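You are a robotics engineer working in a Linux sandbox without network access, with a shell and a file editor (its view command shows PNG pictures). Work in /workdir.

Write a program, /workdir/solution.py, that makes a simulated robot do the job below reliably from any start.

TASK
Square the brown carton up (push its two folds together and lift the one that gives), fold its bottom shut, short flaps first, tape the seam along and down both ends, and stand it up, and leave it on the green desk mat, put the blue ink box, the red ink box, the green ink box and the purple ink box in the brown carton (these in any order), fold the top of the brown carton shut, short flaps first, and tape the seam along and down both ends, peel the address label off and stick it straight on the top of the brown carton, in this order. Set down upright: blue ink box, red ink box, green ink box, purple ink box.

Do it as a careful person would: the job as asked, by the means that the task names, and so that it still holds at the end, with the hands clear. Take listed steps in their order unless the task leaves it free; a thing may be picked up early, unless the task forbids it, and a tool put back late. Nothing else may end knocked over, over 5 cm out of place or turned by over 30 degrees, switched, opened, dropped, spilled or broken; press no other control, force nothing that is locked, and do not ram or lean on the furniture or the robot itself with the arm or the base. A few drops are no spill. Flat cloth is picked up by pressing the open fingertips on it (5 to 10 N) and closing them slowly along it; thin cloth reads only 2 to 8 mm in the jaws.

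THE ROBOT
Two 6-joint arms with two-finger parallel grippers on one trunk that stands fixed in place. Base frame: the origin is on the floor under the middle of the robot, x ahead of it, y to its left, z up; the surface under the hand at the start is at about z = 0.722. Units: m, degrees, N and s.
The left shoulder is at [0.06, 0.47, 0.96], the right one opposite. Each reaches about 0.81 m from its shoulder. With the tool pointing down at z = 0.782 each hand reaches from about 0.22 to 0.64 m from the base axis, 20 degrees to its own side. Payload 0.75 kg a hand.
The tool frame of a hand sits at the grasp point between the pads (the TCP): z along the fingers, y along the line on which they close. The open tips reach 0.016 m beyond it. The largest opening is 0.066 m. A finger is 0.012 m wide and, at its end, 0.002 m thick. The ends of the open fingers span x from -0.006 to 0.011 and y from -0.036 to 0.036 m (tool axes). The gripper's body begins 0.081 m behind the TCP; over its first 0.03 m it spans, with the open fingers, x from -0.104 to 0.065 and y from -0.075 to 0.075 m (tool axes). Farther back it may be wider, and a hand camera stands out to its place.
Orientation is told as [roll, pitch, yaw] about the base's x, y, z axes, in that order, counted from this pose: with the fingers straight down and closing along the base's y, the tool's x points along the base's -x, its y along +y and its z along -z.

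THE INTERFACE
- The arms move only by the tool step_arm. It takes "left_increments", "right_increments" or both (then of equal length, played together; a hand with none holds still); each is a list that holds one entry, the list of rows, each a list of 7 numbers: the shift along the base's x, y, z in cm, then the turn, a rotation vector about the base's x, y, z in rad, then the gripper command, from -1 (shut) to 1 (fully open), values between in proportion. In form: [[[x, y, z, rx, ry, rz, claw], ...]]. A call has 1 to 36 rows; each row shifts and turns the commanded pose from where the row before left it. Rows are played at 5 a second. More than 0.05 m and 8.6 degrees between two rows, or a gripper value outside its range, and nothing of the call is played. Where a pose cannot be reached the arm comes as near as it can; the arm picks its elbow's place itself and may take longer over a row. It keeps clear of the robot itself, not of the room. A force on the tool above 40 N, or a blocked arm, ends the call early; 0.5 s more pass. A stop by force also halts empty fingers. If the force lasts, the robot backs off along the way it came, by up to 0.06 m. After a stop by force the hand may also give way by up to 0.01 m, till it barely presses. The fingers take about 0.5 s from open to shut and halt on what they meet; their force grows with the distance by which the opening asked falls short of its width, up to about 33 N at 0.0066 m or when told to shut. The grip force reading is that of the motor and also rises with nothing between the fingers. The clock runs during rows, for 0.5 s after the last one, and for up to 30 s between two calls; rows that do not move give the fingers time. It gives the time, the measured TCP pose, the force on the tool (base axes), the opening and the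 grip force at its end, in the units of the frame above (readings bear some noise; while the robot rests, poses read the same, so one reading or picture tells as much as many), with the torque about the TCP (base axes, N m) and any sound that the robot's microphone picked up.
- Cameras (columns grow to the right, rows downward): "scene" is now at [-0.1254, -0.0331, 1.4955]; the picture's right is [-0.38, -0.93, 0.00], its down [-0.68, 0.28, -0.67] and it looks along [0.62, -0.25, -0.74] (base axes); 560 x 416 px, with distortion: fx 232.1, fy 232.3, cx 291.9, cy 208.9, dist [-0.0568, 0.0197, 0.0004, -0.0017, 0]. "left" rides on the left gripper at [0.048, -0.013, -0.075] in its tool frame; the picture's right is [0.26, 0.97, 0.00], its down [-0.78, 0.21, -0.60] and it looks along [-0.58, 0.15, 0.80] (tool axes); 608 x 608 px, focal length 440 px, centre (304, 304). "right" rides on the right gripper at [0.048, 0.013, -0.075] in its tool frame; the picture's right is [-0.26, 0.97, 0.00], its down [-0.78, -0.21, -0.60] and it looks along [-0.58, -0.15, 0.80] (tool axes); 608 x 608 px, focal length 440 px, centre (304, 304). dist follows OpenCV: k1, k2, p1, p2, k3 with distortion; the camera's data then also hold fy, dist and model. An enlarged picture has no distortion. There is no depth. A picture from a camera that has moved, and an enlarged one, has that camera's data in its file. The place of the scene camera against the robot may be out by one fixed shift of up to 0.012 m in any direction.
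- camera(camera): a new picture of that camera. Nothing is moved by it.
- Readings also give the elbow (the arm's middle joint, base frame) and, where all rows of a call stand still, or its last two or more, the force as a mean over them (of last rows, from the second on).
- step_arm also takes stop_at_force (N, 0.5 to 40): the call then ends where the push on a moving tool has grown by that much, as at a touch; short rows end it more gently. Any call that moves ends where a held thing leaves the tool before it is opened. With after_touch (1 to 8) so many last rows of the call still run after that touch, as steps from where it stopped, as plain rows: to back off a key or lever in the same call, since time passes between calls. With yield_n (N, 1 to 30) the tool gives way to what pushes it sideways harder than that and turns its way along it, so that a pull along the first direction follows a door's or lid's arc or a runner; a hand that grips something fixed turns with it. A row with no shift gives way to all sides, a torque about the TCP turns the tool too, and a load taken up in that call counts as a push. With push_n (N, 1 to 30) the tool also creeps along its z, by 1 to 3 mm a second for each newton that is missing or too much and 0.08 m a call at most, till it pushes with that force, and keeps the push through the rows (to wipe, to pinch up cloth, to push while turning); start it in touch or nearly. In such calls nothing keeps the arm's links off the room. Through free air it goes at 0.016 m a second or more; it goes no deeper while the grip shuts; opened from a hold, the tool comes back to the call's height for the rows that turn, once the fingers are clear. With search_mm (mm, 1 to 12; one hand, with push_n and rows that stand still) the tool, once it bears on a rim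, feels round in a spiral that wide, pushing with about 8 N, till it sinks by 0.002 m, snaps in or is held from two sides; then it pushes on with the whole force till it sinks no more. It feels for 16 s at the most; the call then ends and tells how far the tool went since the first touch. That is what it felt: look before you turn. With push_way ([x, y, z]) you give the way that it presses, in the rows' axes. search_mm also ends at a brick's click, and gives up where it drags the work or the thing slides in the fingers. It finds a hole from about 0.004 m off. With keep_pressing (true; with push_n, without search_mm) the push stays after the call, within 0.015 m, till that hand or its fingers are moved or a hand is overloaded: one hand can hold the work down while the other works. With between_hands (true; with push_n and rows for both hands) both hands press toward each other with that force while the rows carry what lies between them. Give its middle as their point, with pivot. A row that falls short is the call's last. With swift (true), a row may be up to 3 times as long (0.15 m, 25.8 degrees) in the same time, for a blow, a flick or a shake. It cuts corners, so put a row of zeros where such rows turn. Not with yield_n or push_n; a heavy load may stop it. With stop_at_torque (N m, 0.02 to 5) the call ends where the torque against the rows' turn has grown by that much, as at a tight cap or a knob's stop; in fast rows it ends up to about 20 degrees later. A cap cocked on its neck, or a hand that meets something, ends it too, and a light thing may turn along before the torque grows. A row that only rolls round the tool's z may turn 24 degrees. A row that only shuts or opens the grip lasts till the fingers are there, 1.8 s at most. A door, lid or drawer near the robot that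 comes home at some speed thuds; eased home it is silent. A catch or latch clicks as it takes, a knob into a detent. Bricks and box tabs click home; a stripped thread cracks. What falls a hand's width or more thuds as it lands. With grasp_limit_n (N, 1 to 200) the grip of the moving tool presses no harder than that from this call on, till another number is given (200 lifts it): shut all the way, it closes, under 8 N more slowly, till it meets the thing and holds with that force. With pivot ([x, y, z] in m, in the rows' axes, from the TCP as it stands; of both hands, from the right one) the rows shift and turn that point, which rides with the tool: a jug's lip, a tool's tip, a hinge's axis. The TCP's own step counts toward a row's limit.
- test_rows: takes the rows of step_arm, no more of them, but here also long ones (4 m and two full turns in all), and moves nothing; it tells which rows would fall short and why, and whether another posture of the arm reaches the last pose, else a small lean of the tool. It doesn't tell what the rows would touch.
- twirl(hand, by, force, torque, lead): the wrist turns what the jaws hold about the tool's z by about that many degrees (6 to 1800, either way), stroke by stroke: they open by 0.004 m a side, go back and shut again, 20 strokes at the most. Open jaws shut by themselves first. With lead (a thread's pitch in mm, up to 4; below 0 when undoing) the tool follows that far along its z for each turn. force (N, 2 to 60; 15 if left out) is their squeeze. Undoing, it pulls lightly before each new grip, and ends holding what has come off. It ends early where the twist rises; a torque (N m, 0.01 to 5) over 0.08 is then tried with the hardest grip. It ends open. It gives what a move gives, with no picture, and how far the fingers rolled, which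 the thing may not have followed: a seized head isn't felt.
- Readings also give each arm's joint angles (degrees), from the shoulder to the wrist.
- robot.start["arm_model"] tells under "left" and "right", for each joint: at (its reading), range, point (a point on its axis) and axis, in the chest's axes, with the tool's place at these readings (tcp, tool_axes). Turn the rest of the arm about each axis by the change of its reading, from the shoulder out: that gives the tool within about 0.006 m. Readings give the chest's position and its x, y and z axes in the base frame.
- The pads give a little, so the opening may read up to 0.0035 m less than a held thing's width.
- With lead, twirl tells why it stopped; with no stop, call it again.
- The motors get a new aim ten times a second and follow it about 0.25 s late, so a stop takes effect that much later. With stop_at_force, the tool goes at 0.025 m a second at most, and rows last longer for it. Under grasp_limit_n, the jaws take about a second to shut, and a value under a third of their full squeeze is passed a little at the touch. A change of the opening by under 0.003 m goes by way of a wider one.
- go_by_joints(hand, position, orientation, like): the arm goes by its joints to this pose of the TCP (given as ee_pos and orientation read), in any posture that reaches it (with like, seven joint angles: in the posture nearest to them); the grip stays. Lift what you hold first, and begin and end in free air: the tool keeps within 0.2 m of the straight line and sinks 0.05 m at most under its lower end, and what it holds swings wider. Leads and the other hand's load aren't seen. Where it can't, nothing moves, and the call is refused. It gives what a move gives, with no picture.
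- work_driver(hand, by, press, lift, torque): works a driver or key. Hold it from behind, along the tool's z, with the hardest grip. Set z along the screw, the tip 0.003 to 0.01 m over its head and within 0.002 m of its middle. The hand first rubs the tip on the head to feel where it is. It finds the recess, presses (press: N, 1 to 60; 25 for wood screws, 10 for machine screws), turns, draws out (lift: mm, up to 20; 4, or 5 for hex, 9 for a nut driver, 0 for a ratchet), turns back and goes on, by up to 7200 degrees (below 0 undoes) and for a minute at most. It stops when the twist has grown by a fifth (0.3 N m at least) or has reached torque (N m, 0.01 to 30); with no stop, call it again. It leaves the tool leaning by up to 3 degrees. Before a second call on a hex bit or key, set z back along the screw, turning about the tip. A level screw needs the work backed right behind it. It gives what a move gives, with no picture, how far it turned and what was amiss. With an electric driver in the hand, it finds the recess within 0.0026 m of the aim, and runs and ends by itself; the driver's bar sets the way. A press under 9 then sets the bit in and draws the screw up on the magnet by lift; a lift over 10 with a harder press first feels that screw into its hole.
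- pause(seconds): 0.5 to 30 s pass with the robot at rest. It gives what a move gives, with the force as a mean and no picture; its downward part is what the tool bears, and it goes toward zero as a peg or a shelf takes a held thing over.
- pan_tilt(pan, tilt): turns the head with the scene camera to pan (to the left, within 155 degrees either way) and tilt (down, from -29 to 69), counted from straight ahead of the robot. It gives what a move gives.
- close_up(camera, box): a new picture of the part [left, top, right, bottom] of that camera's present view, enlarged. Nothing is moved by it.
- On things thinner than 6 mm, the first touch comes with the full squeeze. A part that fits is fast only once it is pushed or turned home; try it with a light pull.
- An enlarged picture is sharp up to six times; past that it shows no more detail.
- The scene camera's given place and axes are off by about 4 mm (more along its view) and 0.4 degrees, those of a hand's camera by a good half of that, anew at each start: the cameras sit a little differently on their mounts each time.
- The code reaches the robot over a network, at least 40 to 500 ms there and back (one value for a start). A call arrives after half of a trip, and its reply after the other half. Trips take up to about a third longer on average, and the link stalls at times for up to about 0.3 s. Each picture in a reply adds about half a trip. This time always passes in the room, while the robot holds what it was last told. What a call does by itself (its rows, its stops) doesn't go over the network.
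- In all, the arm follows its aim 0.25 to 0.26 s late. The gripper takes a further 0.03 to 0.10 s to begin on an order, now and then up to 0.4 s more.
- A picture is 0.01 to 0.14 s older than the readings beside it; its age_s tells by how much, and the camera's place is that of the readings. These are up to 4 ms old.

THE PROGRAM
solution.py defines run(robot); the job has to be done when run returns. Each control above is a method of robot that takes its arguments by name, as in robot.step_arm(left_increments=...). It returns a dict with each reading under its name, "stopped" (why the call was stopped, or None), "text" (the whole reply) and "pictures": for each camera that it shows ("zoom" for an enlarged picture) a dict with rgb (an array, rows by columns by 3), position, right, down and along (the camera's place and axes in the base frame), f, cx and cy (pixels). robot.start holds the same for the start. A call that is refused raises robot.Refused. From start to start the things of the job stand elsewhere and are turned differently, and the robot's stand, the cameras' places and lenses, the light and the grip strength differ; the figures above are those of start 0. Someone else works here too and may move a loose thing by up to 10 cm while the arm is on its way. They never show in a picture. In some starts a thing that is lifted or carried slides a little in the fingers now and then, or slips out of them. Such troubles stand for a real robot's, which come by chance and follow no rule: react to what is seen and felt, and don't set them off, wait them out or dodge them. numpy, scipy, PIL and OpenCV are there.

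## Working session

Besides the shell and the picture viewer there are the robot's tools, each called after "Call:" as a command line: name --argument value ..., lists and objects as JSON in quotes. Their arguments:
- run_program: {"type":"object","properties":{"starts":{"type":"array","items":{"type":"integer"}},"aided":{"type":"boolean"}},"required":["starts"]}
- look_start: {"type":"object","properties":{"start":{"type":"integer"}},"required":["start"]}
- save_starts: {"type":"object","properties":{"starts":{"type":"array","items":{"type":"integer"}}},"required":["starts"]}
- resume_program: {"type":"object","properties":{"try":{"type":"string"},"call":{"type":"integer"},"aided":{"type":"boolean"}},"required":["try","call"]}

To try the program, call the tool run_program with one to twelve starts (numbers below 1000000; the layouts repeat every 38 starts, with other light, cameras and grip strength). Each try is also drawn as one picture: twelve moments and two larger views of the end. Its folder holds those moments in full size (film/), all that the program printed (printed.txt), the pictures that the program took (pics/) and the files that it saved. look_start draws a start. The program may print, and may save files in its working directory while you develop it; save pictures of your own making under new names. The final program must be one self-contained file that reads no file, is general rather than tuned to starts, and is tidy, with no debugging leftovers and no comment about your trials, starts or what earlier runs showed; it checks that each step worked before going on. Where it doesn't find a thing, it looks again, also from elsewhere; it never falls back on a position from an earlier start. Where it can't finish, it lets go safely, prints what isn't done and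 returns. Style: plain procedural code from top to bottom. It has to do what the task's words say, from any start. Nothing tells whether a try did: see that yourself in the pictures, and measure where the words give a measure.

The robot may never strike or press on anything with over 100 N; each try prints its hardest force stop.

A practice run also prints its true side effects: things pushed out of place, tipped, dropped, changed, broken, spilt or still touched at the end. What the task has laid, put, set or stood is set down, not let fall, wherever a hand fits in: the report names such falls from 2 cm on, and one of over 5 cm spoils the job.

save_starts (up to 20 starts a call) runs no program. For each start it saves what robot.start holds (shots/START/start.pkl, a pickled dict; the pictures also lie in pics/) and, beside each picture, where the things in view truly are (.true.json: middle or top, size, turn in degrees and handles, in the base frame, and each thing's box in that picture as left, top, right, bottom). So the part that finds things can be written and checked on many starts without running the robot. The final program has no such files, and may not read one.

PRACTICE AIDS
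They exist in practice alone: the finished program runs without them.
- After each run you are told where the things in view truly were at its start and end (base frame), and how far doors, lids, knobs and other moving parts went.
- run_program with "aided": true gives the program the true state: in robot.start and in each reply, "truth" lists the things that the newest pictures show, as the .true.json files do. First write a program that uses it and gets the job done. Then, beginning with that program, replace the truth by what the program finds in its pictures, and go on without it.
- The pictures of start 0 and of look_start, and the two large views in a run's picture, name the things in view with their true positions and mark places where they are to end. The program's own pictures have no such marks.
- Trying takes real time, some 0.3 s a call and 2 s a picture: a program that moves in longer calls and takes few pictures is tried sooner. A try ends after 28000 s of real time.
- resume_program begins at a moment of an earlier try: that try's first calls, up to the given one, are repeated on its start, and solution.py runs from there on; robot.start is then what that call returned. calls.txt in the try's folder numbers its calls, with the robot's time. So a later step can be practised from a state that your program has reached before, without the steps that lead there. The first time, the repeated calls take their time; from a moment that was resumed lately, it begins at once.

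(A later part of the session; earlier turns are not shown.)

```bash
cd /workdir && cat src/30_see.py
```

```text
# ---------------------------------------------------------------- pictures

WHITE, MAT, CARD, TAPE, RED, BLUE, GREEN, PURPLE, DARK = range(9)
# Redness and blueness (logarithms of red and of blue over green) of these kinds of surface.
HUES = np.float32([(0, 0), (-0.47, -0.15), (0.2, -0.29), (0.4, -0.75), (1.05, -0.07), (-0.52, 0.63),
                   (-0.74, -0.55), (0.45, 0.8)])
SCENE_ERROR_SPREAD = np.array([0.008, 0.008, 0.008, 0.007, 0.007, 0.007])


def as_view(picture):
    axes = np.column_stack([picture["right"], picture["down"], picture["along"]])
    return Record(rgb=np.asarray(picture["rgb"]), p=np.array(picture["position"], float), R=axes,
                  f=np.array([picture["f"], picture.get("fy", picture["f"])]),
                  centre=np.array([picture["cx"], picture["cy"]]), dist=picture.get("dist"))


def moved(view, p, R):
    return Record(**{**vars(view), "p": p, "R": R})


def true_scene_view(view, error):
    return moved(view, view.p + error[:3], from_rotvec(error[3:]) @ view.R)


def true_hand_view(view, hand, q, error):
    (p0, R0), (p, R) = chain(hand, q)[:2], chain(hand, q, error)[:2]
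    return moved(view, p + R @ (R0.T @ (view.p - p0) + error[13:16]),
                 R @ from_rotvec(error[16:]) @ R0.T @ view.R)


def project(view, points):
    local = (np.asarray(points) - view.p) @ view.R
    xy = local[..., :2] / np.maximum(local[..., 2:], 0.005)
    if view.dist is not None:
        r2 = (xy ** 2).sum(-1, keepdims=True)
        xy = xy * (1 + view.dist[0] * r2 + view.dist[1] * r2 ** 2)
    return view.centre + view.f * xy


def on_plane(view, pixels, point, normal=Z):
    """Where the rays through these pixels meet a plane."""
    xy = (np.asarray(pixels, float) - view.centre) / view.f
    rays = np.concatenate([xy, np.ones_like(xy[..., :1])], -1) @ view.R.T
    return view.p + rays * (((point - view.p) @ normal) / (rays @ normal))[..., None]


def sample(image, pixels, smooth=True):
    """The image's values at a two-dimensional array of pixel places; zero outside it."""
    places = np.clip(pixels - 0.5, -99, 9999).astype(np.float32)
    return cv2.remap(image, places, None, cv2.INTER_LINEAR if smooth else cv2.INTER_NEAREST)


def add_colours(view, white=None):
    """Add the brightness (against the desk's white) and the kind of surface of each pixel."""
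    rgb = cv2.GaussianBlur(view.rgb.astype(np.float32), (0, 0), 0.8) + 2
    if white is None:
        pixels = rgb[::4, ::4].reshape(-1, 3)
        darkest = pixels.min(1)
        white = np.median(pixels[darkest >= np.percentile(darkest, 88)], 0)
    rgb = rgb / white
    view.white, view.light, view.hue = white, rgb.mean(2), np.log(rgb[..., ::2] / rgb[..., 1:2])
    view.kind = ((HUES ** 2).sum(1) - 2 * view.hue @ HUES.T).argmin(2).astype(np.uint8)
    view.kind[view.light < np.where(view.kind == WHITE, 0.5, 0.1)] = DARK
    return view


def scene_picture(points):
    """An enlarged picture from the head that just holds these points."""
    pixels = project(W.head, points)
    size = np.array(W.head.rgb.shape[1::-1])
    span = size * min(1.0, max((np.ptp(pixels, axis=0) / size).max(), 1 / 6))
    corner = np.clip((pixels.min(0) + pixels.max(0) - span) / 2, 0, size - span)
    box = [int(v) for v in (*corner, *(corner + span))]
    return as_view(W.robot.close_up(camera="scene", box=box)["pictures"]["zoom"])


def around(centre, radius):
    return centre + radius * np.vstack([W.head.R.T[:2], -W.head.R.T[:2]])


def look(centre, radius):
    """A picture from the head of what lies within radius of centre."""
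    view = true_scene_view(scene_picture(around(centre, radius)), W.scene_error)
    return add_colours(view, W.white.get("scene"))


def hand_look(hand):
    view = as_view(W.robot.camera(camera=hand)["pictures"][hand])
    return add_colours(true_hand_view(view, hand, read_joints(hand), W.arm[hand].error), W.white.get(hand))


def from_above(view, image, centre, half, cell=0.002, smooth=False):
    """The image laid out on the level plane through centre (rows along x), and each cell's place."""
    ticks = np.arange(-half, half, cell)
    places = centre + ticks[:, None, None] * X + ticks[None, :, None] * Y
    return sample(image, project(view, places), smooth), places


def best_rectangle(score, places, size, yaws):
    """Middle, yaw and mean score of the rectangle that covers most of a score laid out from above."""
    cell = dist(places[0, 0], places[1, 0])
    middle = (np.array(score.shape) - 1) / 2
    best = (-np.inf,)
    for yaw in yaws:
        spin = cv2.getRotationMatrix2D(tuple(middle), -float(yaw), 1)
        turned = cv2.warpAffine(score.astype(np.float32), spin, score.shape)
        means = cv2.blur(turned, (round(size[1] / cell), round(size[0] / cell)), borderType=cv2.BORDER_CONSTANT)
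        if means.max() > best[0]:
            offset = (np.array(np.unravel_index(means.argmax(), means.shape)) - middle) * cell
            best = (means.max(), places.mean((0, 1)) + turn(Z, yaw) @ np.append(offset, 0), float(yaw))
    return best[1], best[2], float(best[0])


def outline(corners, spacing=0.006, closed=True):
    """Points along a polygon, and its direction at each."""
    points, ways = [], []
    for a, b in zip(corners if closed else corners[:-1], np.roll(corners, -1, 0)):
        count = max(1, int(dist(a, b) / spacing))
        points += [a + (b - a) * (i + 0.5) / count for i in range(count)]
        ways += [unit(b - a)] * count
    return np.array(points), np.array(ways)


def rectangle(size):
    return np.array([[1, 1, 0], [-1, 1, 0], [-1, -1, 0], [1, -1, 0]]) * np.append(size[:2], 0) / 2


def find_edges(view, points, ways, inside, outside, reach):
    """Near each point of an outline (anticlockwise), the pixel where inside changes to outside."""
    pixels = project(view, points)
    along = project(view, points + 0.001 * ways) - pixels
    normals = along[:, ::-1] * [-1, 1] / (np.linalg.norm(along, axis=1, keepdims=True) + 1e-9)
    offsets = np.arange(-reach - 4, reach + 4.1, 0.5)
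    lines = pixels[:, None] + offsets[:, None] * normals[:, None]
    colour = sample(view.rgb.astype(np.float32), lines)
    change = ndimage.gaussian_filter1d(np.linalg.norm(colour[:, 10:-6] - colour[:, 6:-10], axis=2), 1.5, axis=1)
    change *= sample(inside.astype(np.uint8), lines, False)[:, :-16]
    change *= sample(outside.astype(np.uint8), lines, False)[:, 16:]
    found = (change.max(1) > 8) & ((points - view.p) @ view.R[:, 2] > 0.03)
    return pixels + offsets[8 + change.argmax(1), None] * normals, normals, found


def edge_misfit(view, points, edges):
    pixels, normals, found = edges
    return ((project(view, points[found]) - pixels[found]) * normals[found]).sum(1)


# ---------------------------------------------------------------- calibration on the mat

def spot_mat(view):
    kinds, places = from_above(view, view.kind, np.array([0.45, -0.15, MAT_Z]), 0.5, 0.004)
    score = 1.0 * (kinds == MAT) + 0.15 * (kinds == CARD) - 1.0 * (kinds == WHITE)
    centre, yaw, share = best_rectangle(score, places, MAT_SIZE, range(-20, 21, 2))
    return (centre, yaw) if share > 0.2 else None


def find_mat():
    """Turn the head to the mat; it stays so from here on."""
    for pan, tilt in ((-12, 50), (-35, 50), (15, 50)):
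        note(W.robot.pan_tilt(pan=pan, tilt=tilt))
        note(W.robot.pause(seconds=0.5))
        W.head = add_colours(as_view(W.robot.camera(camera="scene")["pictures"]["scene"]))
        found = spot_mat(W.head)
        if found:
            W.mat, W.mat_yaw = found
            return
    raise Stuck("the green desk mat is not in sight")


def viewing_postures(hand, place, count):
    """Postures, as unlike as can be, in which the hand's camera sees that place."""
    sight = np.array([-0.58, 0.15 if hand == "left" else -0.15, 0.8])
    options = []
    for yaw in range(0, 360, 30):
        for lean in (10, 30, 50):
            for roll in range(0, 360, 40):
                R = leaning(yaw, lean, roll)
                p = place - 0.42 * R @ sight - R @ [0.048, 0, -0.091]
                for q in postures(hand, p, R)[:1]:
                    if (R @ sight)[2] < -0.6 and p[0] > 0.26 and joint_room(q) > 8 and q[4] > 20 and abs(q[3]) < 110:
                        options.append(q)
    options = [q for q in options if clearance(hand, q, OPEN) > 0.06]
    if len(options) <= count:
        return options
    marks = np.array([[*(q[:3] / 30), q[3] / 40, q[4] / 35, cos(q[5]), sin(q[5])] for q in options])
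    chosen = [int(marks[:, 1].argmax())]
    while len(chosen) < count:
        chosen.append(int(np.linalg.norm(marks[:, None] - marks[chosen], axis=2).min(1).argmax()))
    return sorted((options[i] for i in chosen), key=lambda q: q[5])


def fit_errors(shots):
    """Fit the mat's place and the errors of the head and both arms to pictures of the mat."""
    count = len(ARM_ERROR_SPREAD)
    spread = np.r_[0.1, 0.1, 5.0, SCENE_ERROR_SPREAD, ARM_ERROR_SPREAD, ARM_ERROR_SPREAD]
    first = np.r_[W.mat[:2], W.mat_yaw, np.zeros(len(spread) - 3)]
    part = {"scene": slice(3, 9), "left": slice(9, 9 + count), "right": slice(9 + count, None)}
    rim, ways = outline(rectangle(MAT_SIZE), 0.008)

    def laid_out(x):
        values = first + x * spread
        views = [true_scene_view(view, values[part[camera]]) if camera == "scene"
                 else true_hand_view(view, camera, q, values[part[camera]]) for camera, q, view in shots]
        return views, rim @ turn(Z, values[2]).T + [values[0], values[1], MAT_Z]

    def misfits(x):
        views, points = laid_out(x)
        return [edge_misfit(view, points, found) for view, found in zip(views, edges)]

    x = np.zeros(len(spread))
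    for reach in (60, 30, 12, 5, 3):
        views, points = laid_out(x)
        edges = [find_edges(view, points, ways @ turn(Z, W.mat_yaw).T, view.kind == MAT, view.kind == WHITE, reach)
                 for view in views]
        misfit = np.concatenate(misfits(x))
        slopes = np.column_stack([(np.concatenate(misfits(x + 0.001 * e)) - misfit) / 0.001 for e in np.eye(len(x))])
        step = np.zeros(len(x))
        for scale in np.geomspace(reach, reach / 5, 8):
            weighted = slopes.T / (1 + ((misfit + slopes @ step) / scale) ** 2) ** 2 / (1.2 * reach) ** 2
            step = -np.linalg.solve(weighted @ slopes + np.eye(len(x)), weighted @ misfit + x)
        x += step
    values = first + x * spread
    W.mat, W.mat_yaw, W.scene_error = np.append(values[:2], MAT_Z), values[2], values[part["scene"]]
    for hand, arm in W.arm.items():
        arm.error = values[part[hand]]
        arm.p, arm.R = chain(hand, arm.q, arm.error)[:2]
    return [int((np.abs(misfit) < 1.5).sum()) for misfit in misfits(x)]


def calibrate():
    """Learn where the fingertips and the cameras truly are, by looking at the mat with all three."""
    shots = [("scene", None, add_colours(scene_picture(W.mat + rectangle(MAT_SIZE + 0.08))))]
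    for count in (8, 11):
        for hand in HANDS:
            for q in viewing_postures(hand, W.mat, count):
                travel(hand, q)
                note(W.robot.pause(seconds=0.5))
                view = as_view(W.robot.camera(camera=hand)["pictures"][hand])
                shots.append((hand, read_joints(hand), add_colours(view)))
            park(hand)
        hits = fit_errors(shots)
        good = [camera for (camera, _, _), n in zip(shots, hits) if n > 30]
        if "scene" in good and min(good.count(hand) for hand in HANDS) >= 6:
            for camera in set(good):
                W.white[camera] = np.median([view.white for name, _, view in shots if name == camera], 0)
            return
    raise Stuck("the cameras do not agree on where the mat is")


def wake_up(robot):
    """Take the arms out of the way, find the mat and calibrate on it."""
    W.robot, W.reading, W.white, W.heard = robot, robot.start, {}, []
    W.arm = {hand: Record(error=NO_ERROR, way=np.zeros(6), gap=OPEN, load=None, push=np.zeros(3)) for hand in HANDS}
    for hand in HANDS:
        adopt_measured(hand)
    play({hand: joint_steps(hand, [arm.q, lifted(hand, arm.q, 0.08), PARKED[hand] + [0, 4, 4, 0, 0, 0]], OPEN, 0.18)
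          for hand, arm in W.arm.items()})
    for hand in HANDS:
        go_by_joints(hand, PARKED[hand])
    find_mat()
    W.blocks = {"desk": [block([0.5, 0, TABLE_Z - 0.5], np.eye(3), [2, 3, 1])],
                "deck": [block([-0.33, 0, 0.335], np.eye(3), [1, 1.3, 1])],
                "sheet": [block(W.mat + [0.46, 0, 0.14], np.eye(3), [0.4, 0.5, 0.3])],
                "unknown": [block(W.mat + 0.04 * Z, np.eye(3), [0.6, 1.0, 0.08])]}
    calibrate()
```

```bash
cd /workdir && cat src/40_things.py src/45_find.py
```

```text
# ---------------------------------------------------------------- fitting shapes to pictures

CORNER_SIGNS = np.array([(x, y, z) for z in (1, -1) for y in (1, -1) for x in (1, -1)])


def corners_of(b):
    return b.centre + (CORNER_SIGNS * b.half) @ b.axes.T


def disc(centre, R, radius):
    return centre + radius * np.array([R @ heading(yaw) for yaw in range(0, 360, 20)])


def draw(view, faces, shape):
    """For each pixel, which face (from 1 on) is seen there. A face is flat, convex and given by its corners."""
    seen, nearness = np.zeros(shape, np.uint8), np.zeros(shape, np.float32)
    for number, corners in enumerate(faces, 1):
        pixels = project(view, corners) - 0.5
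        left, top = np.maximum(pixels.min(0).astype(int), 0)
        right, bottom = np.minimum(pixels.max(0).astype(int) + 2, shape[::-1])
        if right <= left or bottom <= top:
            continue
        inside = np.zeros((bottom - top, right - left), np.uint8)
        cv2.fillConvexPoly(inside, cv2.convexHull(np.int32(16 * (pixels - (left, top)))), 1, shift=4)
        plane = np.linalg.solve((corners[:3] - view.p) @ view.R, np.ones(3))
        near = inside * (plane[0] * (np.arange(left, right) - view.centre[0]) / view.f[0] + plane[2]
                         + plane[1] * (np.arange(top, bottom)[:, None] - view.centre[1]) / view.f[1])
        front = near > nearness[top:bottom, left:right]
        seen[top:bottom, left:right][front] = number
        nearness[top:bottom, left:right][front] = near[front]
    return seen


def descend(cost, values, spread, rounds):
    """The values, about that far from the given ones, at which the cost is least (an evolution strategy)."""
    chance, shape = np.random.default_rng(0), np.eye(len(spread))
    weights = np.log(6.5 / np.arange(1, 7))
    weights /= weights.sum()
    for _ in range(rounds):
        tries = chance.standard_normal((10, len(spread))) @ np.linalg.cholesky(shape).T
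        best = np.array(sorted([*tries, *-tries], key=lambda step: cost(values + step * spread))[:6])
        values = values + weights @ best * spread
        shape = 0.7 * shape + 0.3 * (best.T * weights) @ best
    return values


def shape_matcher(view, its, foreign, scale=0.4):
    """A function that tells how well faces cover a thing's pixels, each face evenly lit, and spare the foreign ones."""
    size = tuple(int(scale * n) for n in its.shape[::-1])
    scale = np.array(size) / its.shape[::-1]
    small = Record(p=view.p, R=view.R, f=view.f * scale, centre=view.centre * scale, dist=None)
    its, foreign, shade = (cv2.resize(image.astype(np.float32), size, interpolation=cv2.INTER_AREA).ravel()
                           for image in (its, foreign, np.log(view.light)))

    def match(faces):
        seen = draw(small, faces, size[::-1]).ravel()
        covered = np.flatnonzero(seen)
        face, hit, lit = seen[covered], its[covered], shade[covered]
        means = np.bincount(face, hit * lit, 1) / (np.bincount(face, hit, 1) + 1e-6)
        uneven = hit @ np.minimum(np.abs(lit - means[face]) / 0.25, 1)
        area, wrong = len(covered) + 1, foreign[covered].sum()
        return Record(cost=wrong - hit.sum() + 0.6 * uneven, area=area, seen=hit.sum() / area,
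                      wrong=wrong / area, missed=(its.sum() - hit.sum()) / area)

    return match


def of_kind(view, *kinds):
    return np.isin(view.kind, kinds)


def grown(mask, pixels):
    """The mask grown by so many pixels; shrunk if the number is negative."""
    size = 2 * int(abs(pixels)) + 1
    kernel = cv2.getStructuringElement(cv2.MORPH_ELLIPSE, (size, size))
    return (cv2.dilate if pixels > 0 else cv2.erode)(mask.astype(np.uint8), kernel) > 0


def solid(view, mask, near, width):
    """The mask without specks, and with gaps up to that width, such as print, filled in."""
    pixels = max(1, round(width / 2 * view.f[0] / dist(view.p, near)))
    return grown(grown(cv2.medianBlur(mask.astype(np.uint8), 3), pixels), -pixels)


def tinted(view, kind):
    """The pixels that have the hue of this kind, also where it is pale."""
    nearest = (view.hue @ (HUES[1:].T / np.linalg.norm(HUES[1:], axis=1))).argmax(2) + 1
    return (nearest == kind) & (np.linalg.norm(view.hue, axis=2) > 0.25) & (view.light > 0.07)


def placed(thing, values):
    """A copy of the thing, shifted by values[:2] and turned about the vertical by values[2]."""
    return Record(**{**vars(thing), "p": thing.p + [values[0], values[1], 0], "R": turn(Z, values[2]) @ thing.R})


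def ground_at(p, radius=0.0):
    """The height of what a thing of that radius stands on."""
    return MAT_Z if (np.abs((p - W.mat) @ turn(Z, W.mat_yaw))[:2] < MAT_SIZE / 2 + radius).all() else TABLE_Z


def at_height(p, z):
    return np.array([p[0], p[1], z])


# ---------------------------------------------------------------- the carton

# Its axes: x along the seam, y toward the wall that lies lowest at first, z from its bottom to its top.
# Sides are numbered from +x on round z, so the even ones bear the short flaps.
INSIDE = np.array([0.20, 0.14, 0.111])
CARD_THICKNESS, FLAP = 0.0037, 0.0695
OUTSIDE = INSIDE + 2 * CARD_THICKNESS
BOTTOM, TOP = 0, 1
SHORT, LONG = (0, 2), (1, 3)


def hinge_of(carton, end, side):
    """The middle of a flap's hinge, the way out of its wall and the way that the unbent flap points."""
    slant = 0.14 * heading(-carton.skew)
    middle = 0.07 * Y + [0.1 * X + slant / 2, 0 * X, -0.1 * X + slant / 2, slant][side]
    out = heading(90 * side + (90 - carton.skew) * (side in SHORT))
    up = Z if end == TOP else -Z
    height = INSIDE[2] / 2 - CARD_THICKNESS * (side in SHORT)
    return carton.p + carton.R @ (middle + height * up), carton.R @ out, carton.R @ up


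def panels(carton):
    """The four walls and the eight flaps, as blocks."""
    walls, flaps = [], []
    for side in range(4):
        hinge, out, up = hinge_of(carton, TOP, side)
        along, height = np.cross(up, out), (hinge - carton.p) @ up
        middle, length = hinge - height * up, INSIDE[1 - side % 2]
        walls.append(block(middle + CARD_THICKNESS / 2 * out, np.column_stack([along, up, out]),
                           [length + CARD_THICKNESS, 2 * height + CARD_THICKNESS, CARD_THICKNESS]))
        for way, angle in zip((-up, up), carton.flaps[:, side]):
            points, faces = cos(angle) * way - sin(angle) * out, cos(angle) * out + sin(angle) * way
            flaps.append(block(middle + height * way + FLAP / 2 * points + CARD_THICKNESS / 2 * faces,
                               np.column_stack([along, points, faces]), [length - 0.005, FLAP, CARD_THICKNESS]))
    return walls + flaps


def upper_end(carton):
    return TOP if carton.R[2, 2] > 0 else BOTTOM


def is_lying(carton):
    return abs(carton.R[2, 2]) < 0.5


def resting(carton, p, R):
    """The carton with these axes, standing on the mat at p."""
    height = OUTSIDE[1] / 2 if abs(R[2, 2]) < 0.5 else OUTSIDE[2] / 2 if R[2, 2] > 0 else INSIDE[2] / 2 + FLAP + 0.0005
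    return Record(p=at_height(p, MAT_Z + height), R=R, skew=carton.skew, flaps=carton.flaps.copy())


def know_carton(carton):
    W.carton, W.blocks["carton"] = carton, panels(carton)


def carton_matcher(view):
    rows, columns = np.indices(view.kind.shape) + 0.5
    behind = project(W.backdrop.view, on_plane(view, np.dstack([columns, rows]), view.p + view.R[:, 2], view.R[:, 2]))
    card = grown(grown(view.kind == CARD, -1), 1) & (sample(W.backdrop.brown, behind, False) == 0)
    return shape_matcher(view, card, of_kind(view, WHITE, MAT))


def fit_carton(match, guess, flaps=(), far=False):
    """Fit the carton's place, its skew if it lies, and the angles of these flaps of its upper end."""
    def carton_at(values):
        carton = placed(guess, values)
        carton.skew, carton.flaps = float(np.clip(values[3], 2, 178)), guess.flaps.copy()
        carton.flaps[upper_end(guess), list(flaps)] = np.clip(values[4:], -100, 100)
        return carton

    def quality(values):
        return match([corners_of(b) for b in panels(carton_at(values))])

    def cost(values):
        return quality(values).cost + 0.0002 * area * np.abs(values - first)[3:].sum()

    values = first = np.r_[0, 0, 0, guess.skew, guess.flaps[upper_end(guess), list(flaps)]]
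    area, places = quality(first).area, np.arange(len(first))
    spread = np.r_[0.008, 0.008, 3, 0 if guess.skew == 2 else 10 if is_lying(guess) else 2, [8] * len(flaps)]
    if far:
        values = descend(cost, values, spread * np.where(places < 3, 5, 1), 12)
    for place in places[4:]:
        values = min([values] + [np.where(places == place, angle, values) for angle in range(-90, 100, 15)], key=cost)
    values = descend(cost, descend(cost, values, spread, 25), spread / 3, 20)
    return carton_at(values), quality(values)


def find_flat_carton(view):
    """Find the flat carton, and note what else is brown in the head's view."""
    kinds, places = from_above(view, view.kind, W.mat + 0.008 * Z, 0.4, 0.004)
    score = 1.0 * (kinds == CARD) - 1.0 * np.isin(kinds, (WHITE, MAT))
    centre, yaw, share = best_rectangle(score, places, (0.34, 0.25), range(-180, 0, 3))
    if share < 0.5:
        return None
    lying = turn(Z, yaw) @ turn(X, -90)
    carton = resting(Record(skew=2.0, flaps=np.zeros((2, 4))), centre - 0.07 * lying[:, 0], lying)
    covered = grown(draw(view, [corners_of(b) for b in panels(carton)], view.kind.shape), 5)
    W.backdrop = Record(view=view, brown=(grown((view.kind == CARD) & ~covered, 2) & ~covered).astype(np.uint8))
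    return carton


# ---------------------------------------------------------------- the other things

INKS = {"blue": BLUE, "red": RED, "green": GREEN, "purple": PURPLE}
INK = np.array([0.042, 0.042, 0.062])
INK_CAP = 0.0185
LABEL = np.array([0.085, 0.055, 0.0])
LABEL_Z = 0.795
# The tape gun's axes: x from its handle to its roll, z along the roll's axle.
HANDLE = block([-0.088, -0.0165, 0], np.eye(3), [0.126, 0.021, 0.030])
ROLL, ROLLER = np.array([0.038, 0.01, 0]), np.array([0.139, -0.0505, 0])


def on_thing(thing, b):
    return block(thing.p + thing.R @ b.centre, thing.R @ b.axes, 2 * b.half)


def ink_faces(ink):
    """The coloured cap of an ink box."""
    c = corners_of(on_thing(ink, block((INK[2] - INK_CAP) / 2 * Z, np.eye(3), [*INK[:2], INK_CAP])))
    return [c[[0, 1, 2, 3]], c[[0, 1, 4, 5]], c[[2, 3, 6, 7]], c[[0, 2, 4, 6]], c[[1, 3, 5, 7]]]


def gun_faces(gun):
    """The red parts of the tape gun."""
    return [disc(gun.p + gun.R @ (ROLL + 0.026 * Z), gun.R, 0.037), corners_of(on_thing(gun, HANDLE))]


def fit_thing(match, faces_of, guesses, step):
    """The best fit on a level surface from any of these guesses, and its quality."""
    fits = [placed(guess, descend(lambda v: match(faces_of(placed(guess, v))).cost, np.zeros(3), [step, step, 10], 20))
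            for guess in guesses]
    best = min(fits, key=lambda thing: match(faces_of(thing)).cost)
    return best, match(faces_of(best))


def find_gun(view, near, radius):
    kinds, places = from_above(view, view.kind, at_height(near, TABLE_Z + 0.054), radius, 0.003)
    ring = np.hypot(*np.mgrid[-18:19, -18:19]) * 0.003
    score = sum(cv2.filter2D((kinds == kind).astype(np.float32), -1, area / area.sum())
                for kind, area in ((RED, ring < 0.036), (TAPE, (ring > 0.039) & (ring < 0.053))))
    if score.max() < 1.2:
        return None
    hub = at_height(places.reshape(-1, 3)[score.argmax()], TABLE_Z + 0.029)
    match = shape_matcher(view, view.kind == RED, ~of_kind(view, RED, DARK), 0.6)
    guesses = [Record(p=hub - turn(Z, yaw) @ ROLL, R=turn(Z, yaw)) for yaw in range(0, 360, 5)]
    gun, quality = fit_thing(match, gun_faces, [min(guesses, key=lambda g: match(gun_faces(g)).cost)], 0.006)
    return gun if quality.seen > 0.7 else None


def find_ink(view, name, near, radius):
    """The upright ink box of that colour whose middle is within radius of near and at its height."""
    its = ndimage.binary_fill_holes(solid(view, tinted(view, INKS[name]), near, 0.003))
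    if name == "red":
        its &= ~grown(draw(view, gun_faces(W.gun), its.shape), 6)
    tops, places = from_above(view, its.astype(np.float32), near + INK[2] / 2 * Z, radius, 0.003)
    centre, _, share = best_rectangle(tops, places, INK, [0])
    if share < 0.5:
        return None
    match = shape_matcher(view, its, ~its & (view.kind != DARK), min(1.0, 1200 * dist(view.p, near) / view.f[0]))
    guesses = [Record(p=centre - INK[2] / 2 * Z, R=turn(Z, yaw)) for yaw in (0, 30, 60)]
    ink, quality = fit_thing(match, ink_faces, guesses, 0.004)
    ink.quality = quality
    return ink if quality.seen > 0.7 and quality.wrong < 0.12 else None


def find_label(view, near, radius):
    """The label on its feeder; its x axis points into the feeder."""
    paper = solid(view, (view.kind == WHITE) & (view.light > 0.7), near, 0.016)
    papers, places = from_above(view, paper.astype(np.float32), at_height(near, LABEL_Z), radius, 0.003)
    darks = from_above(view, (view.kind == DARK).astype(np.float32), at_height(near, LABEL_Z), radius, 0.003)[0]
    beside = np.minimum(*(np.roll(cv2.blur(darks, (7, 17)), way, axis=1) for way in (-14, 14)))
    score = cv2.blur(papers, (15, 25)) * beside
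    if score.max() < 0.4:
        return None
    guess = Record(p=places.reshape(-1, 3)[score.argmax()], R=np.eye(3))
    body = draw(view, [corners_of(block(guess.p + [0.04, 0, -0.04], np.eye(3), [0.15, 0.15, 0.08]))], paper.shape)
    dark = ndimage.label((body > 0) & (view.kind == DARK) & (view.light < 0.42))[0]
    feeder = np.argwhere(dark == np.bincount(dark.ravel())[1:].argmax() + 1)[:, ::-1]
    within = cv2.fillConvexPoly(np.zeros(paper.shape, np.uint8), cv2.convexHull(np.int32(feeder)), 1) > 0
    label, quality = fit_thing(shape_matcher(view, paper & within, ~paper, 1.0), label_faces, [guess], 0.006)
    return label if quality.seen > 0.8 else None


def label_faces(label):
    return [label.p + rectangle(LABEL) @ label.R.T]


def know_gun(gun):
    parts = [HANDLE, block(ROLL, np.eye(3), [0.1, 0.1, 0.058]), block([0.115, -0.03, 0], np.eye(3), [0.08, 0.07, 0.058])]
    W.gun, W.blocks["gun"] = gun, [on_thing(gun, part) for part in parts]


def know_ink(name, ink):
    W.inks[name], W.blocks[name] = ink, [block(ink.p, ink.R, INK)]


def know_label(label):
    parts = [block([0.04, 0, -0.0375], np.eye(3), [0.118, 0.12, 0.075]), block(np.zeros(3), np.eye(3), LABEL)]
    W.label, W.blocks["feeder"], W.blocks["label"] = label, *([on_thing(label, part)] for part in parts)


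def find_desk_edges(view):
    """How far the desk is seen to go toward the robot (x) and to the left (y)."""
    light, places = from_above(view, np.minimum(view.light, 0.95), at_height(W.mat, TABLE_Z), 0.55, 0.004, True)
    xs, ys = places[:, 0, 0], places[0, :, 1]
    across = np.percentile(light[(xs > W.mat[0] - 0.12) & (xs < W.mat[0] + 0.35)], 93, axis=0)
    along = np.percentile(light[:, abs(ys - W.mat[1]) < 0.4], 85, axis=1)
    drop, rise = np.roll(across, 2) - np.roll(across, -2), np.roll(along, -2) - np.roll(along, 2)
    return (xs[(rise * (abs(xs - W.mat[0] + 0.2) < 0.1)).argmax()],
            ys[(drop * (abs(ys - W.mat[1] - 0.35) < 0.15)).argmax()])
# ---------------------------------------------------------------- looking for things

DESK_RADIUS = 0.55


def views_of(near, radius):
    """Pictures of a place; then, with the arms aside, of the whole desk; then from the hands."""
    yield look(near, radius), radius
    free = [hand for hand in HANDS if not W.arm[hand].load and not W.arm[hand].push.any()]
    park(*free)
    yield look(near, radius + 0.1), radius + 0.1
    yield look(W.mat, DESK_RADIUS), DESK_RADIUS + dist(near[:2], W.mat[:2])
    for hand in free:
        for q in viewing_postures(hand, near, 2):
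            travel(hand, q)
            wait(0.5)
            yield hand_look(hand), radius + 0.15
        park(hand)


def search(what, find, near, radius):
    for view, reach in views_of(near, radius):
        found = find(view, near, reach)
        if found:
            return found
    raise Stuck("%s is not to be found" % what)


def see_gun(near, radius=0.18):
    know_gun(search("the tape gun", find_gun, near, radius))


def see_label(near, radius=0.15):
    know_label(search("the address label", find_label, near, radius))


def see_ink(name, near, radius=0.1, hand=None):
    """Find an ink box anew, first of all with the camera of a hand that is over it."""
    def find(view, near, radius):
        return find_ink(view, name, near, radius)

    ink = hand and find(hand_look(hand), near, 0.05) or search("the %s ink box" % name, find, near, radius)
    if name in W.inks:
        known = yaw_of(W.inks[name].R[:, 0])
        ink.R = turn(Z, known + wrap(yaw_of(ink.R[:, 0]) - known, 90))
    if name not in W.packed:
        ink.p[2] = ground_at(ink.p) + INK[2] / 2
    know_ink(name, ink)


def see_carton(flaps=(), tumbled=False):
    """Find the carton anew, with the angles of these flaps; after a tumble it may lie on any side."""
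    guesses = [W.carton] + [resting(W.carton, W.carton.p, W.carton.R @ turn(X, way)) for way in (-90, 90) if tumbled]

    def find(view, near, radius):
        match = carton_matcher(view)
        for far in (False, True):
            for guess in guesses[:None if far else 1]:
                carton, quality = fit_carton(match, guess, flaps, far)
                if quality.seen > 0.6 and quality.wrong < 0.045 and quality.missed < 0.045:
                    return carton
        return None

    middle = np.mean([b.centre for b in panels(W.carton)], 0)
    know_carton(search("the carton", find, middle, 0.23))


def survey():
    """Find all the things of the job."""
    W.inks, W.packed = {}, []
    know_carton(search("the flat carton", lambda view, *_: find_flat_carton(view), W.mat, DESK_RADIUS))
    W.desk_front, W.desk_left = find_desk_edges(W.backdrop.view)
    see_carton()
    see_gun(W.mat, DESK_RADIUS)
    see_label(W.mat, DESK_RADIUS)
    for name in INKS:
        see_ink(name, at_height(W.mat, MAT_Z + INK[2] / 2), DESK_RADIUS)
    del W.blocks["unknown"]
    # Both hands work at the place on the mat that is nearest to its middle and within the left arm's reach.
    spots = [W.mat + [-x, y, 0] for x in np.arange(0, 0.081, 0.01) for y in np.arange(0, 0.141, 0.01)]
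    W.spot = min(spots, key=lambda p: dist(p, W.mat) + 9 * max(dist(p[:2], SHOULDER["left"][:2]) - 0.66, p[0] - 0.43, 0))
```

```bash
cd /workdir && cat src/50_inks.py src/60_carton.py
```

```text
# ---------------------------------------------------------------- the ink boxes

INK_GRIP = INK[2] / 2 - 0.017  # The fingertips hold a box this far above its middle.
INK_LEANS = (0, 15, -15, 30, -30, 42)


def ink_grips(hand):
    """Ways to hold an ink box: the quarter turns from its x axis, the lean and the opening."""
    return {hand: [(quarters, lean, gap) for gap in (OPEN, 0.055) for lean in INK_LEANS for quarters in range(4)]}


def path_to_ink(name):
    def path_of(hand, quarters, lean, gap):
        ink = W.inks[name]
        R, p = leaning(yaw_of(ink.R[:, 0]) + 90 * quarters, lean), ink.p + INK_GRIP * Z
        return [pose(p + 0.07 * Z, R, gap), pose(p + 0.03 * Z, R), pose(p)]

    return path_of


def can_take_ink(hand, name):
    ways = choose(path_to_ink(name), ink_grips(hand), [name], move_inks=False)
    return ways[hand].score if ways else 0.0


def holds_ink(hand):
    return 0.036 < jaw_gap(hand) < 0.05


def take_ink(hand, name, grips=None):
    for _ in range(3):
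        above, near, down = get_ready("take the %s ink box" % name, path_to_ink(name), grips or ink_grips(hand),
                                      lambda: see_ink(name, W.inks[name].p, hand=hand), [name], move_inks=False)[hand]
        move(hand, near)
        settle(hand)
        if move(hand, down, speed=0.05):
            set_jaws(hand, 0.0, grasp_limit_n=20)
            if holds_ink(hand):
                p, R = where(hand)
                ink = W.inks.pop(name)
                centre = (ink.p - p) @ R * [1, 0, 1]
                balls = np.column_stack([centre + (CORNER_SIGNS * (INK / 2 - 0.008)) @ ink.R.T @ R, np.full(8, 0.011)])
                W.arm[hand].load = Record(mass=0.08, centre=centre, balls=balls, contact=centre)
                del W.blocks[name]
                return shift(hand, 0.07 * Z)
            set_jaws(hand, above.gap)
        move(hand, above)
    raise Stuck("the %s ink box cannot be gripped" % name)


def set_ink_down(hand, name, places):
    """Stand the held ink box at one of these places (its middle and the tool's yaw); False if it is lost."""
    arm = W.arm[hand]
    held, centre = turn(Z, 90 - yaw_of(arm.R[:, 1])) @ arm.R, arm.load.centre

    def path_of(hand, place, yaw, height):
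        R = turn(Z, yaw) @ held
        p = place - R @ centre
        return [pose(p + height * Z, R, INK[0]), pose(p + 0.012 * Z), pose(p, gap=0.052)]

    ways = choose(path_of, {hand: places}, ["desk"], move_inks=False)
    if ways is None:
        raise Stuck("there is no room to set the %s ink box down" % name)
    place, yaw, _ = ways[hand].choice
    above, near, down = path_of(hand, *ways[hand].choice)
    if holds_ink(hand) and go_to_start(ways):
        settle(hand)
        if move(hand, near, speed=0.06):
            move(hand, pose(down.p - 0.001 * Z), speed=0.02, rest=1)
    kept, arm.load = holds_ink(hand), None
    set_jaws(hand, down.gap, grasp_limit_n=200)
    move(hand, pose(at_height(arm.p, max(arm.p[2], above.p[2]))), speed=0.06)
    know_ink(name, Record(p=place, R=turn(Z, yaw)))
    return kept


def free_places(room):
    """Places on the desk for the middle of an ink box, with that much room round it."""
    places = [np.array([x, y, 0]) for x in np.arange(max(W.desk_front + 0.035, 0.26), W.mat[0] + 0.12, 0.015)
              for y in np.arange(W.desk_left - 0.04, W.mat[1] - 0.2, -0.015)]
    places = [at_height(p, ground_at(p) + INK[2] / 2) for p in places]
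    return [p for p in places if gap_to_blocks(np.array([[*p, 0], [*(p + 0.04 * Z), 0]]), obstacles("desk")) > room]


def put_aside(name, keep_clear):
    """Move an ink box out of the way, after those that hem it in."""
    hand = "left"
    for _ in INKS:
        near = sorted(set(W.inks) - set(W.packed), key=lambda n: dist(W.inks[n].p, W.inks[name].p))
        first = next((n for n in near if can_take_ink(hand, n) > 0.2), name)
        take_ink(hand, first)
        places = [p for p in free_places(0.045) if dist(p[:2], SHOULDER[hand][:2]) < 0.56]
        places.sort(key=lambda p: -dist(p, W.spot) - 3 * min(gap_between(np.array([[*p, 0.03]]), keep_clear), 0.02))
        yaws = sorted(range(-180, 180, 30), key=lambda yaw: abs(yaw + 45))
        set_ink_down(hand, first, [(p, yaw, 0.085) for p in places[:12] for yaw in yaws])
        see_ink(first, W.inks[first].p, hand=hand)
        if first == name:
            return


def make_room(balls, margin, except_for=()):
    """Put aside the ink boxes that are within margin of these balls; tells whether there were any."""
    moved_any = False
    for name in INKS:
        if name in W.inks and name not in (*W.packed, *except_for) and gap_to_blocks(balls, W.blocks[name]) < margin:
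            put_aside(name, balls)
            moved_any = True
    return moved_any


def footprint(*cartons):
    """Points, at the height of the ink boxes, that lie under these cartons."""
    shares = np.array(grid(np.linspace(-1, 1, 7), np.linspace(-1, 1, 3), (0,), 0))[:, :3]
    points = np.vstack([b.centre + (shares * b.half) @ b.axes.T for carton in cartons for b in panels(carton)])
    return np.column_stack([points[:, :2], np.full(len(points), MAT_Z + 0.03), np.zeros(len(points))])
# ---------------------------------------------------------------- squaring and turning the carton

def best_pushes(goal):
    """Straight pushes on the flat carton's rim (place, way, length), those first that bring it nearest to goal."""
    middle, aim = (c.p + 0.07 * c.R[:, 0] for c in (W.carton, goal))
    yaw = yaw_of(W.carton.R[:, 0])
    rim, along = (points @ turn(Z, yaw).T for points in outline(rectangle([0.345, 0.25]), 0.03))
    fixed, pushes = obstacles("desk", "carton"), []
    room_now = gap_to_blocks(np.column_stack([at_height(middle, 0.74) + rim, np.zeros(len(rim))]), fixed)
    for point, way, slant in [(*place, slant) for place in zip(rim, along) for slant in (-30, -15, 0, 15, 30)]:
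        way, centre, spin = turn(Z, 90 + slant) @ way, at_height(middle, 0.74), 0.0
        for length in np.arange(0.015, 0.1, 0.015):
            lever = turn(Z, spin) @ point
            turned = 0.015 * np.cross(lever, way)[2] / (0.13 ** 2 + lever @ lever)
            centre, spin = centre + 0.015 * way - turned * np.cross(Z, lever), spin + np.degrees(turned)
            points = np.column_stack([centre + rim @ turn(Z, spin).T, np.zeros(len(rim))])
            if abs(slant - spin) > 35 or gap_to_blocks(points, fixed) < min(0.02, room_now):
                break
            off = np.hypot(dist(centre[:2], aim[:2]), 0.0028 * wrap(yaw + spin - yaw_of(goal.R[:, 0])))
            pushes.append((off, at_height(middle + point, MAT_Z), way, length))
    return [push[1:] for push in sorted(pushes, key=lambda push: push[0])]


def push_flat_carton(goal):
    """Slide the flat carton to about that place with a fingertip."""
    def path_of(hand, point, way, length, lean):
        R, start = leaning(yaw_of(point - SHOULDER[hand]), lean), point - 0.018 * way
        return [pose(start + 0.07 * Z, R, 0.0), pose(start + 0.008 * Z), pose(point + (length - 0.005) * way + 0.003 * Z)]

    for _ in range(10):
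        if dist(W.carton.p, goal.p) < 0.025 and angle_between(W.carton.R, goal.R) < 9:
            return
        choices = [(*push, lean) for push in best_pushes(goal)[:60] for lean in (0, 20)]
        ways = choose(path_of, {"right": choices}, ["desk", "carton"], move_inks=False)
        ways = ways or choose(path_of, {"left": choices}, ["desk", "carton"], move_inks=False)
        if ways is None:
            return
        (hand, way), = ways.items()
        above, down, end = path_of(hand, *way.choice)
        before = W.carton
        go_to_start(ways)
        see_carton()
        if dist(W.carton.p, before.p) < 0.008 and dist(W.arm[hand].p, above.p) < 0.01:
            move(hand, down)
            move(hand, pose(end.p + feel_ground(hand)[hand] * Z), speed=0.05)
            shift(hand, 0.07 * Z - 0.015 * way.choice[1])
            see_carton()


def squeeze_open(height):
    """Push the flat carton's two folds together, lift the right one and bend the walls past square."""
    def path_of(hand, lean, roll, swing):
        along, base = W.carton.R[:, 0], at_height(W.carton.p, MAT_Z)
        if hand == "left":
            fold, R = base - 0.102 * along, leaning(yaw_of(along) + swing, lean, roll)
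            return [pose(fold - 0.018 * along + 0.07 * Z, R, 0.0), pose(fold - 0.018 * along + 0.008 * Z), pose(fold)]
        fold, R = base + 0.242 * along, leaning(yaw_of(-along) + swing, lean, roll)
        return ([pose(fold + 0.018 * along + 0.07 * Z, R, 0.0), pose(fold + 0.018 * along + 0.008 * Z)]
                + [pose(on_arc(angle)) for angle in range(0, 136, 15)])

    def on_arc(angle):
        along = W.carton.R[:, 0]
        return at_height(W.carton.p, MAT_Z + 0.004) + 0.102 * along + 0.14 * (cos(angle) * along + sin(angle) * Z)

    choices = {"left": list(product((42, 32, 50, 24), (-90, 90), (0, 15))),
               "right": list(product((30, 36, 42, 26), (90, -90), (0,)))}
    paths = get_ready("square the carton", path_of, choices, see_carton, ["desk"], ["carton"])
    left, right, along = W.arm["left"], W.arm["right"], W.carton.R[:, 0]
    move_both({hand: paths[hand][:2] for hand in HANDS})
    high = feel_ground(*HANDS)
    stop = paths["left"][2].p + high["left"] * Z
    fold = at_height(on_arc(0), MAT_Z + high["right"] + height)
    move_both({"left": [pose(stop - 0.01 * along)], "right": [pose(fold + 0.01 * along)]}, speed=0.03, rest=1)
    for push, rise in ((0, 0), (5, 0), (12, 0.005), (18, 0.012)):
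        way = unit(fold + rise * Z - stop)
        left.push, right.push = push * way - 2 * Z, -1.15 * push * way
        move_both({"left": [pose(stop)], "right": [pose(fold + rise * Z)]}, speed=0.03, rest=3)
    offset = where("right")[0] - on_arc(6.8)
    for angle, push in ((12, 15), (20, 10), (35, 6), (55, 4), (75, 4), (90, 4)):
        way = unit(on_arc(angle) - stop)
        left.push, right.push = push * (way @ along) * along - Z, -push * way
        move_both({"left": [pose(stop)], "right": [pose(on_arc(angle) + offset)]}, speed=0.04)
        debug("arc")
    relax("left")
    for angle in (90, 98, 105, 113, 120, 128, 135, 135, 125, 115, 105, 95):
        spoke = cos(angle) * along + sin(angle) * Z
        right.push = -5 * sin(angle) ** 4 * spoke + 1.5 * (cos(angle) * Z - sin(angle) * along)
        clear = stop + (angle - 85) * 0.003 * (Z - along)
        move_both({"left": [pose(clear if clear[2] > left.p[2] else None)],
                   "right": [pose(on_arc(angle) + offset - 0.002 * Z)]}, speed=0.06, rest=5 * (angle == 135))
        if angle in (113, 135): debug("over")
    relax("right")
    move("right", *[pose(on_arc(angle) + offset) for angle in (85, 75, 65, 55)], speed=0.04)
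    shift("right", 0.03 * along + 0.03 * Z)


def square_up():
    lying = turn(Z, -90) @ turn(X, -90)
    goal = resting(W.carton, [max(W.spot[0], W.desk_front + 0.11), max(W.spot[1] - 0.04, W.mat[1] + 0.02)], lying)
    make_room(footprint(W.carton), 0.025)
    make_room(footprint(goal, resting(goal, (goal.p + W.carton.p) / 2, W.carton.R)), 0.06)
    for height in (0.0055, 0.007, 0.004, 0.0085, 0.0025, 0.0055):
        push_flat_carton(goal)
        squeeze_open(height)
        W.carton.skew = 70.0
        see_carton()
        if W.carton.skew > 30:
            return
        W.carton.skew = 2.0
        see_carton()
    raise Stuck("the carton does not open")


def seam_of(carton):
    """The way along the carton's seam from its left end to its right one."""
    return carton.R[:, 0] * np.sign(carton.R[:, 0] @ heading(-60))


def carry(place, yaw, tumble=0):
    """Clamp the carton between both hands and set it down there, its seam along yaw, its near side rolled up by tumble."""
    def turning(share):
        seam = seam_of(W.carton)
        return turn(Z, share * wrap(yaw - yaw_of(seam))) @ turn(-seam, share * tumble)

    def path_of(hand, lean, side, offset):
        carton, seam = W.carton, seam_of(W.carton)
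        end = seam if hand == "right" else -seam
        middle = np.mean([wall.centre for wall in panels(carton)[:4]], 0)
        out = turn(-seam, side - tumble / 2) @ Z
        R, reach = frame(-sin(lean) * end - cos(lean) * out, x=-out), (OUTSIDE[0] / 2 + 0.001) * end + offset * out
        last = resting(carton, place, turning(1) @ carton.R).p
        top = MAT_Z + 0.175 if tumble else middle[2] + 0.02
        stations = [(at_height(middle + t * (last - middle), top), turning(t)) for t in np.linspace(0, 1, 7)]
        return ([pose(middle + reach + 0.05 * end + 0.03 * Z, R, OPEN), pose(middle + reach + 0.025 * end, R),
                 pose(middle + reach)]
                + [pose(p + spin @ reach, spin @ R) for p, spin in stations + [(last, turning(1))]]
                + [pose(last + turning(1) @ (reach + 0.03 * end))])

    goal = resting(W.carton, place, turning(1) @ W.carton.R)
    goal.skew = 90.0
    make_room(footprint(goal, resting(goal, (place + W.carton.p) / 2, turning(0.5) @ W.carton.R)), 0.05)
    sides = (0, -10, 10, -20) if tumble else (0, -20, 20, -40, -55)
    choices = [(lean, side, offset) for side in sides for lean in (56, 49, 63, 70) for offset in (0.012, 0.024)]
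    paths = get_ready("turn the carton", path_of, dict.fromkeys(HANDS, choices), see_carton, ignore=["carton"])
    goal = resting(goal, place, turning(1) @ W.carton.R)
    move_both({hand: paths[hand][1:2] for hand in HANDS})
    settle(*HANDS)
    move_both({hand: paths[hand][2:3] for hand in HANDS}, speed=0.04)
    for i, share in enumerate([0, *np.linspace(0, 1, 7), 1], 2):
        squeeze = 8 * turning(share) @ seam_of(W.carton)
        W.arm["left"].push, W.arm["right"].push = squeeze, -squeeze
        move_both({hand: paths[hand][i:i + 1] for hand in HANDS}, speed=0.05, rest=3 * (i == 2))
        if i in (2, 6, 9, 10): debug("carry")
    relax(*HANDS)
    move_both({hand: paths[hand][-1:] for hand in HANDS}, speed=0.03)
    know_carton(goal)
    see_carton(tumbled=bool(tumble))


def stand_carton(end_up, place):
    """Roll the carton over, a quarter turn at a time, until that end is up."""
    for _ in range(5):
        if not is_lying(W.carton) and upper_end(W.carton) == end_up:
            return
        points = W.carton.R[:, 2] * (1 if end_up == TOP else -1)
        carry(place if is_lying(W.carton) else W.spot, -85, -90 if points[0] > 0.3 else 90)
    raise Stuck("the carton does not stand")
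```

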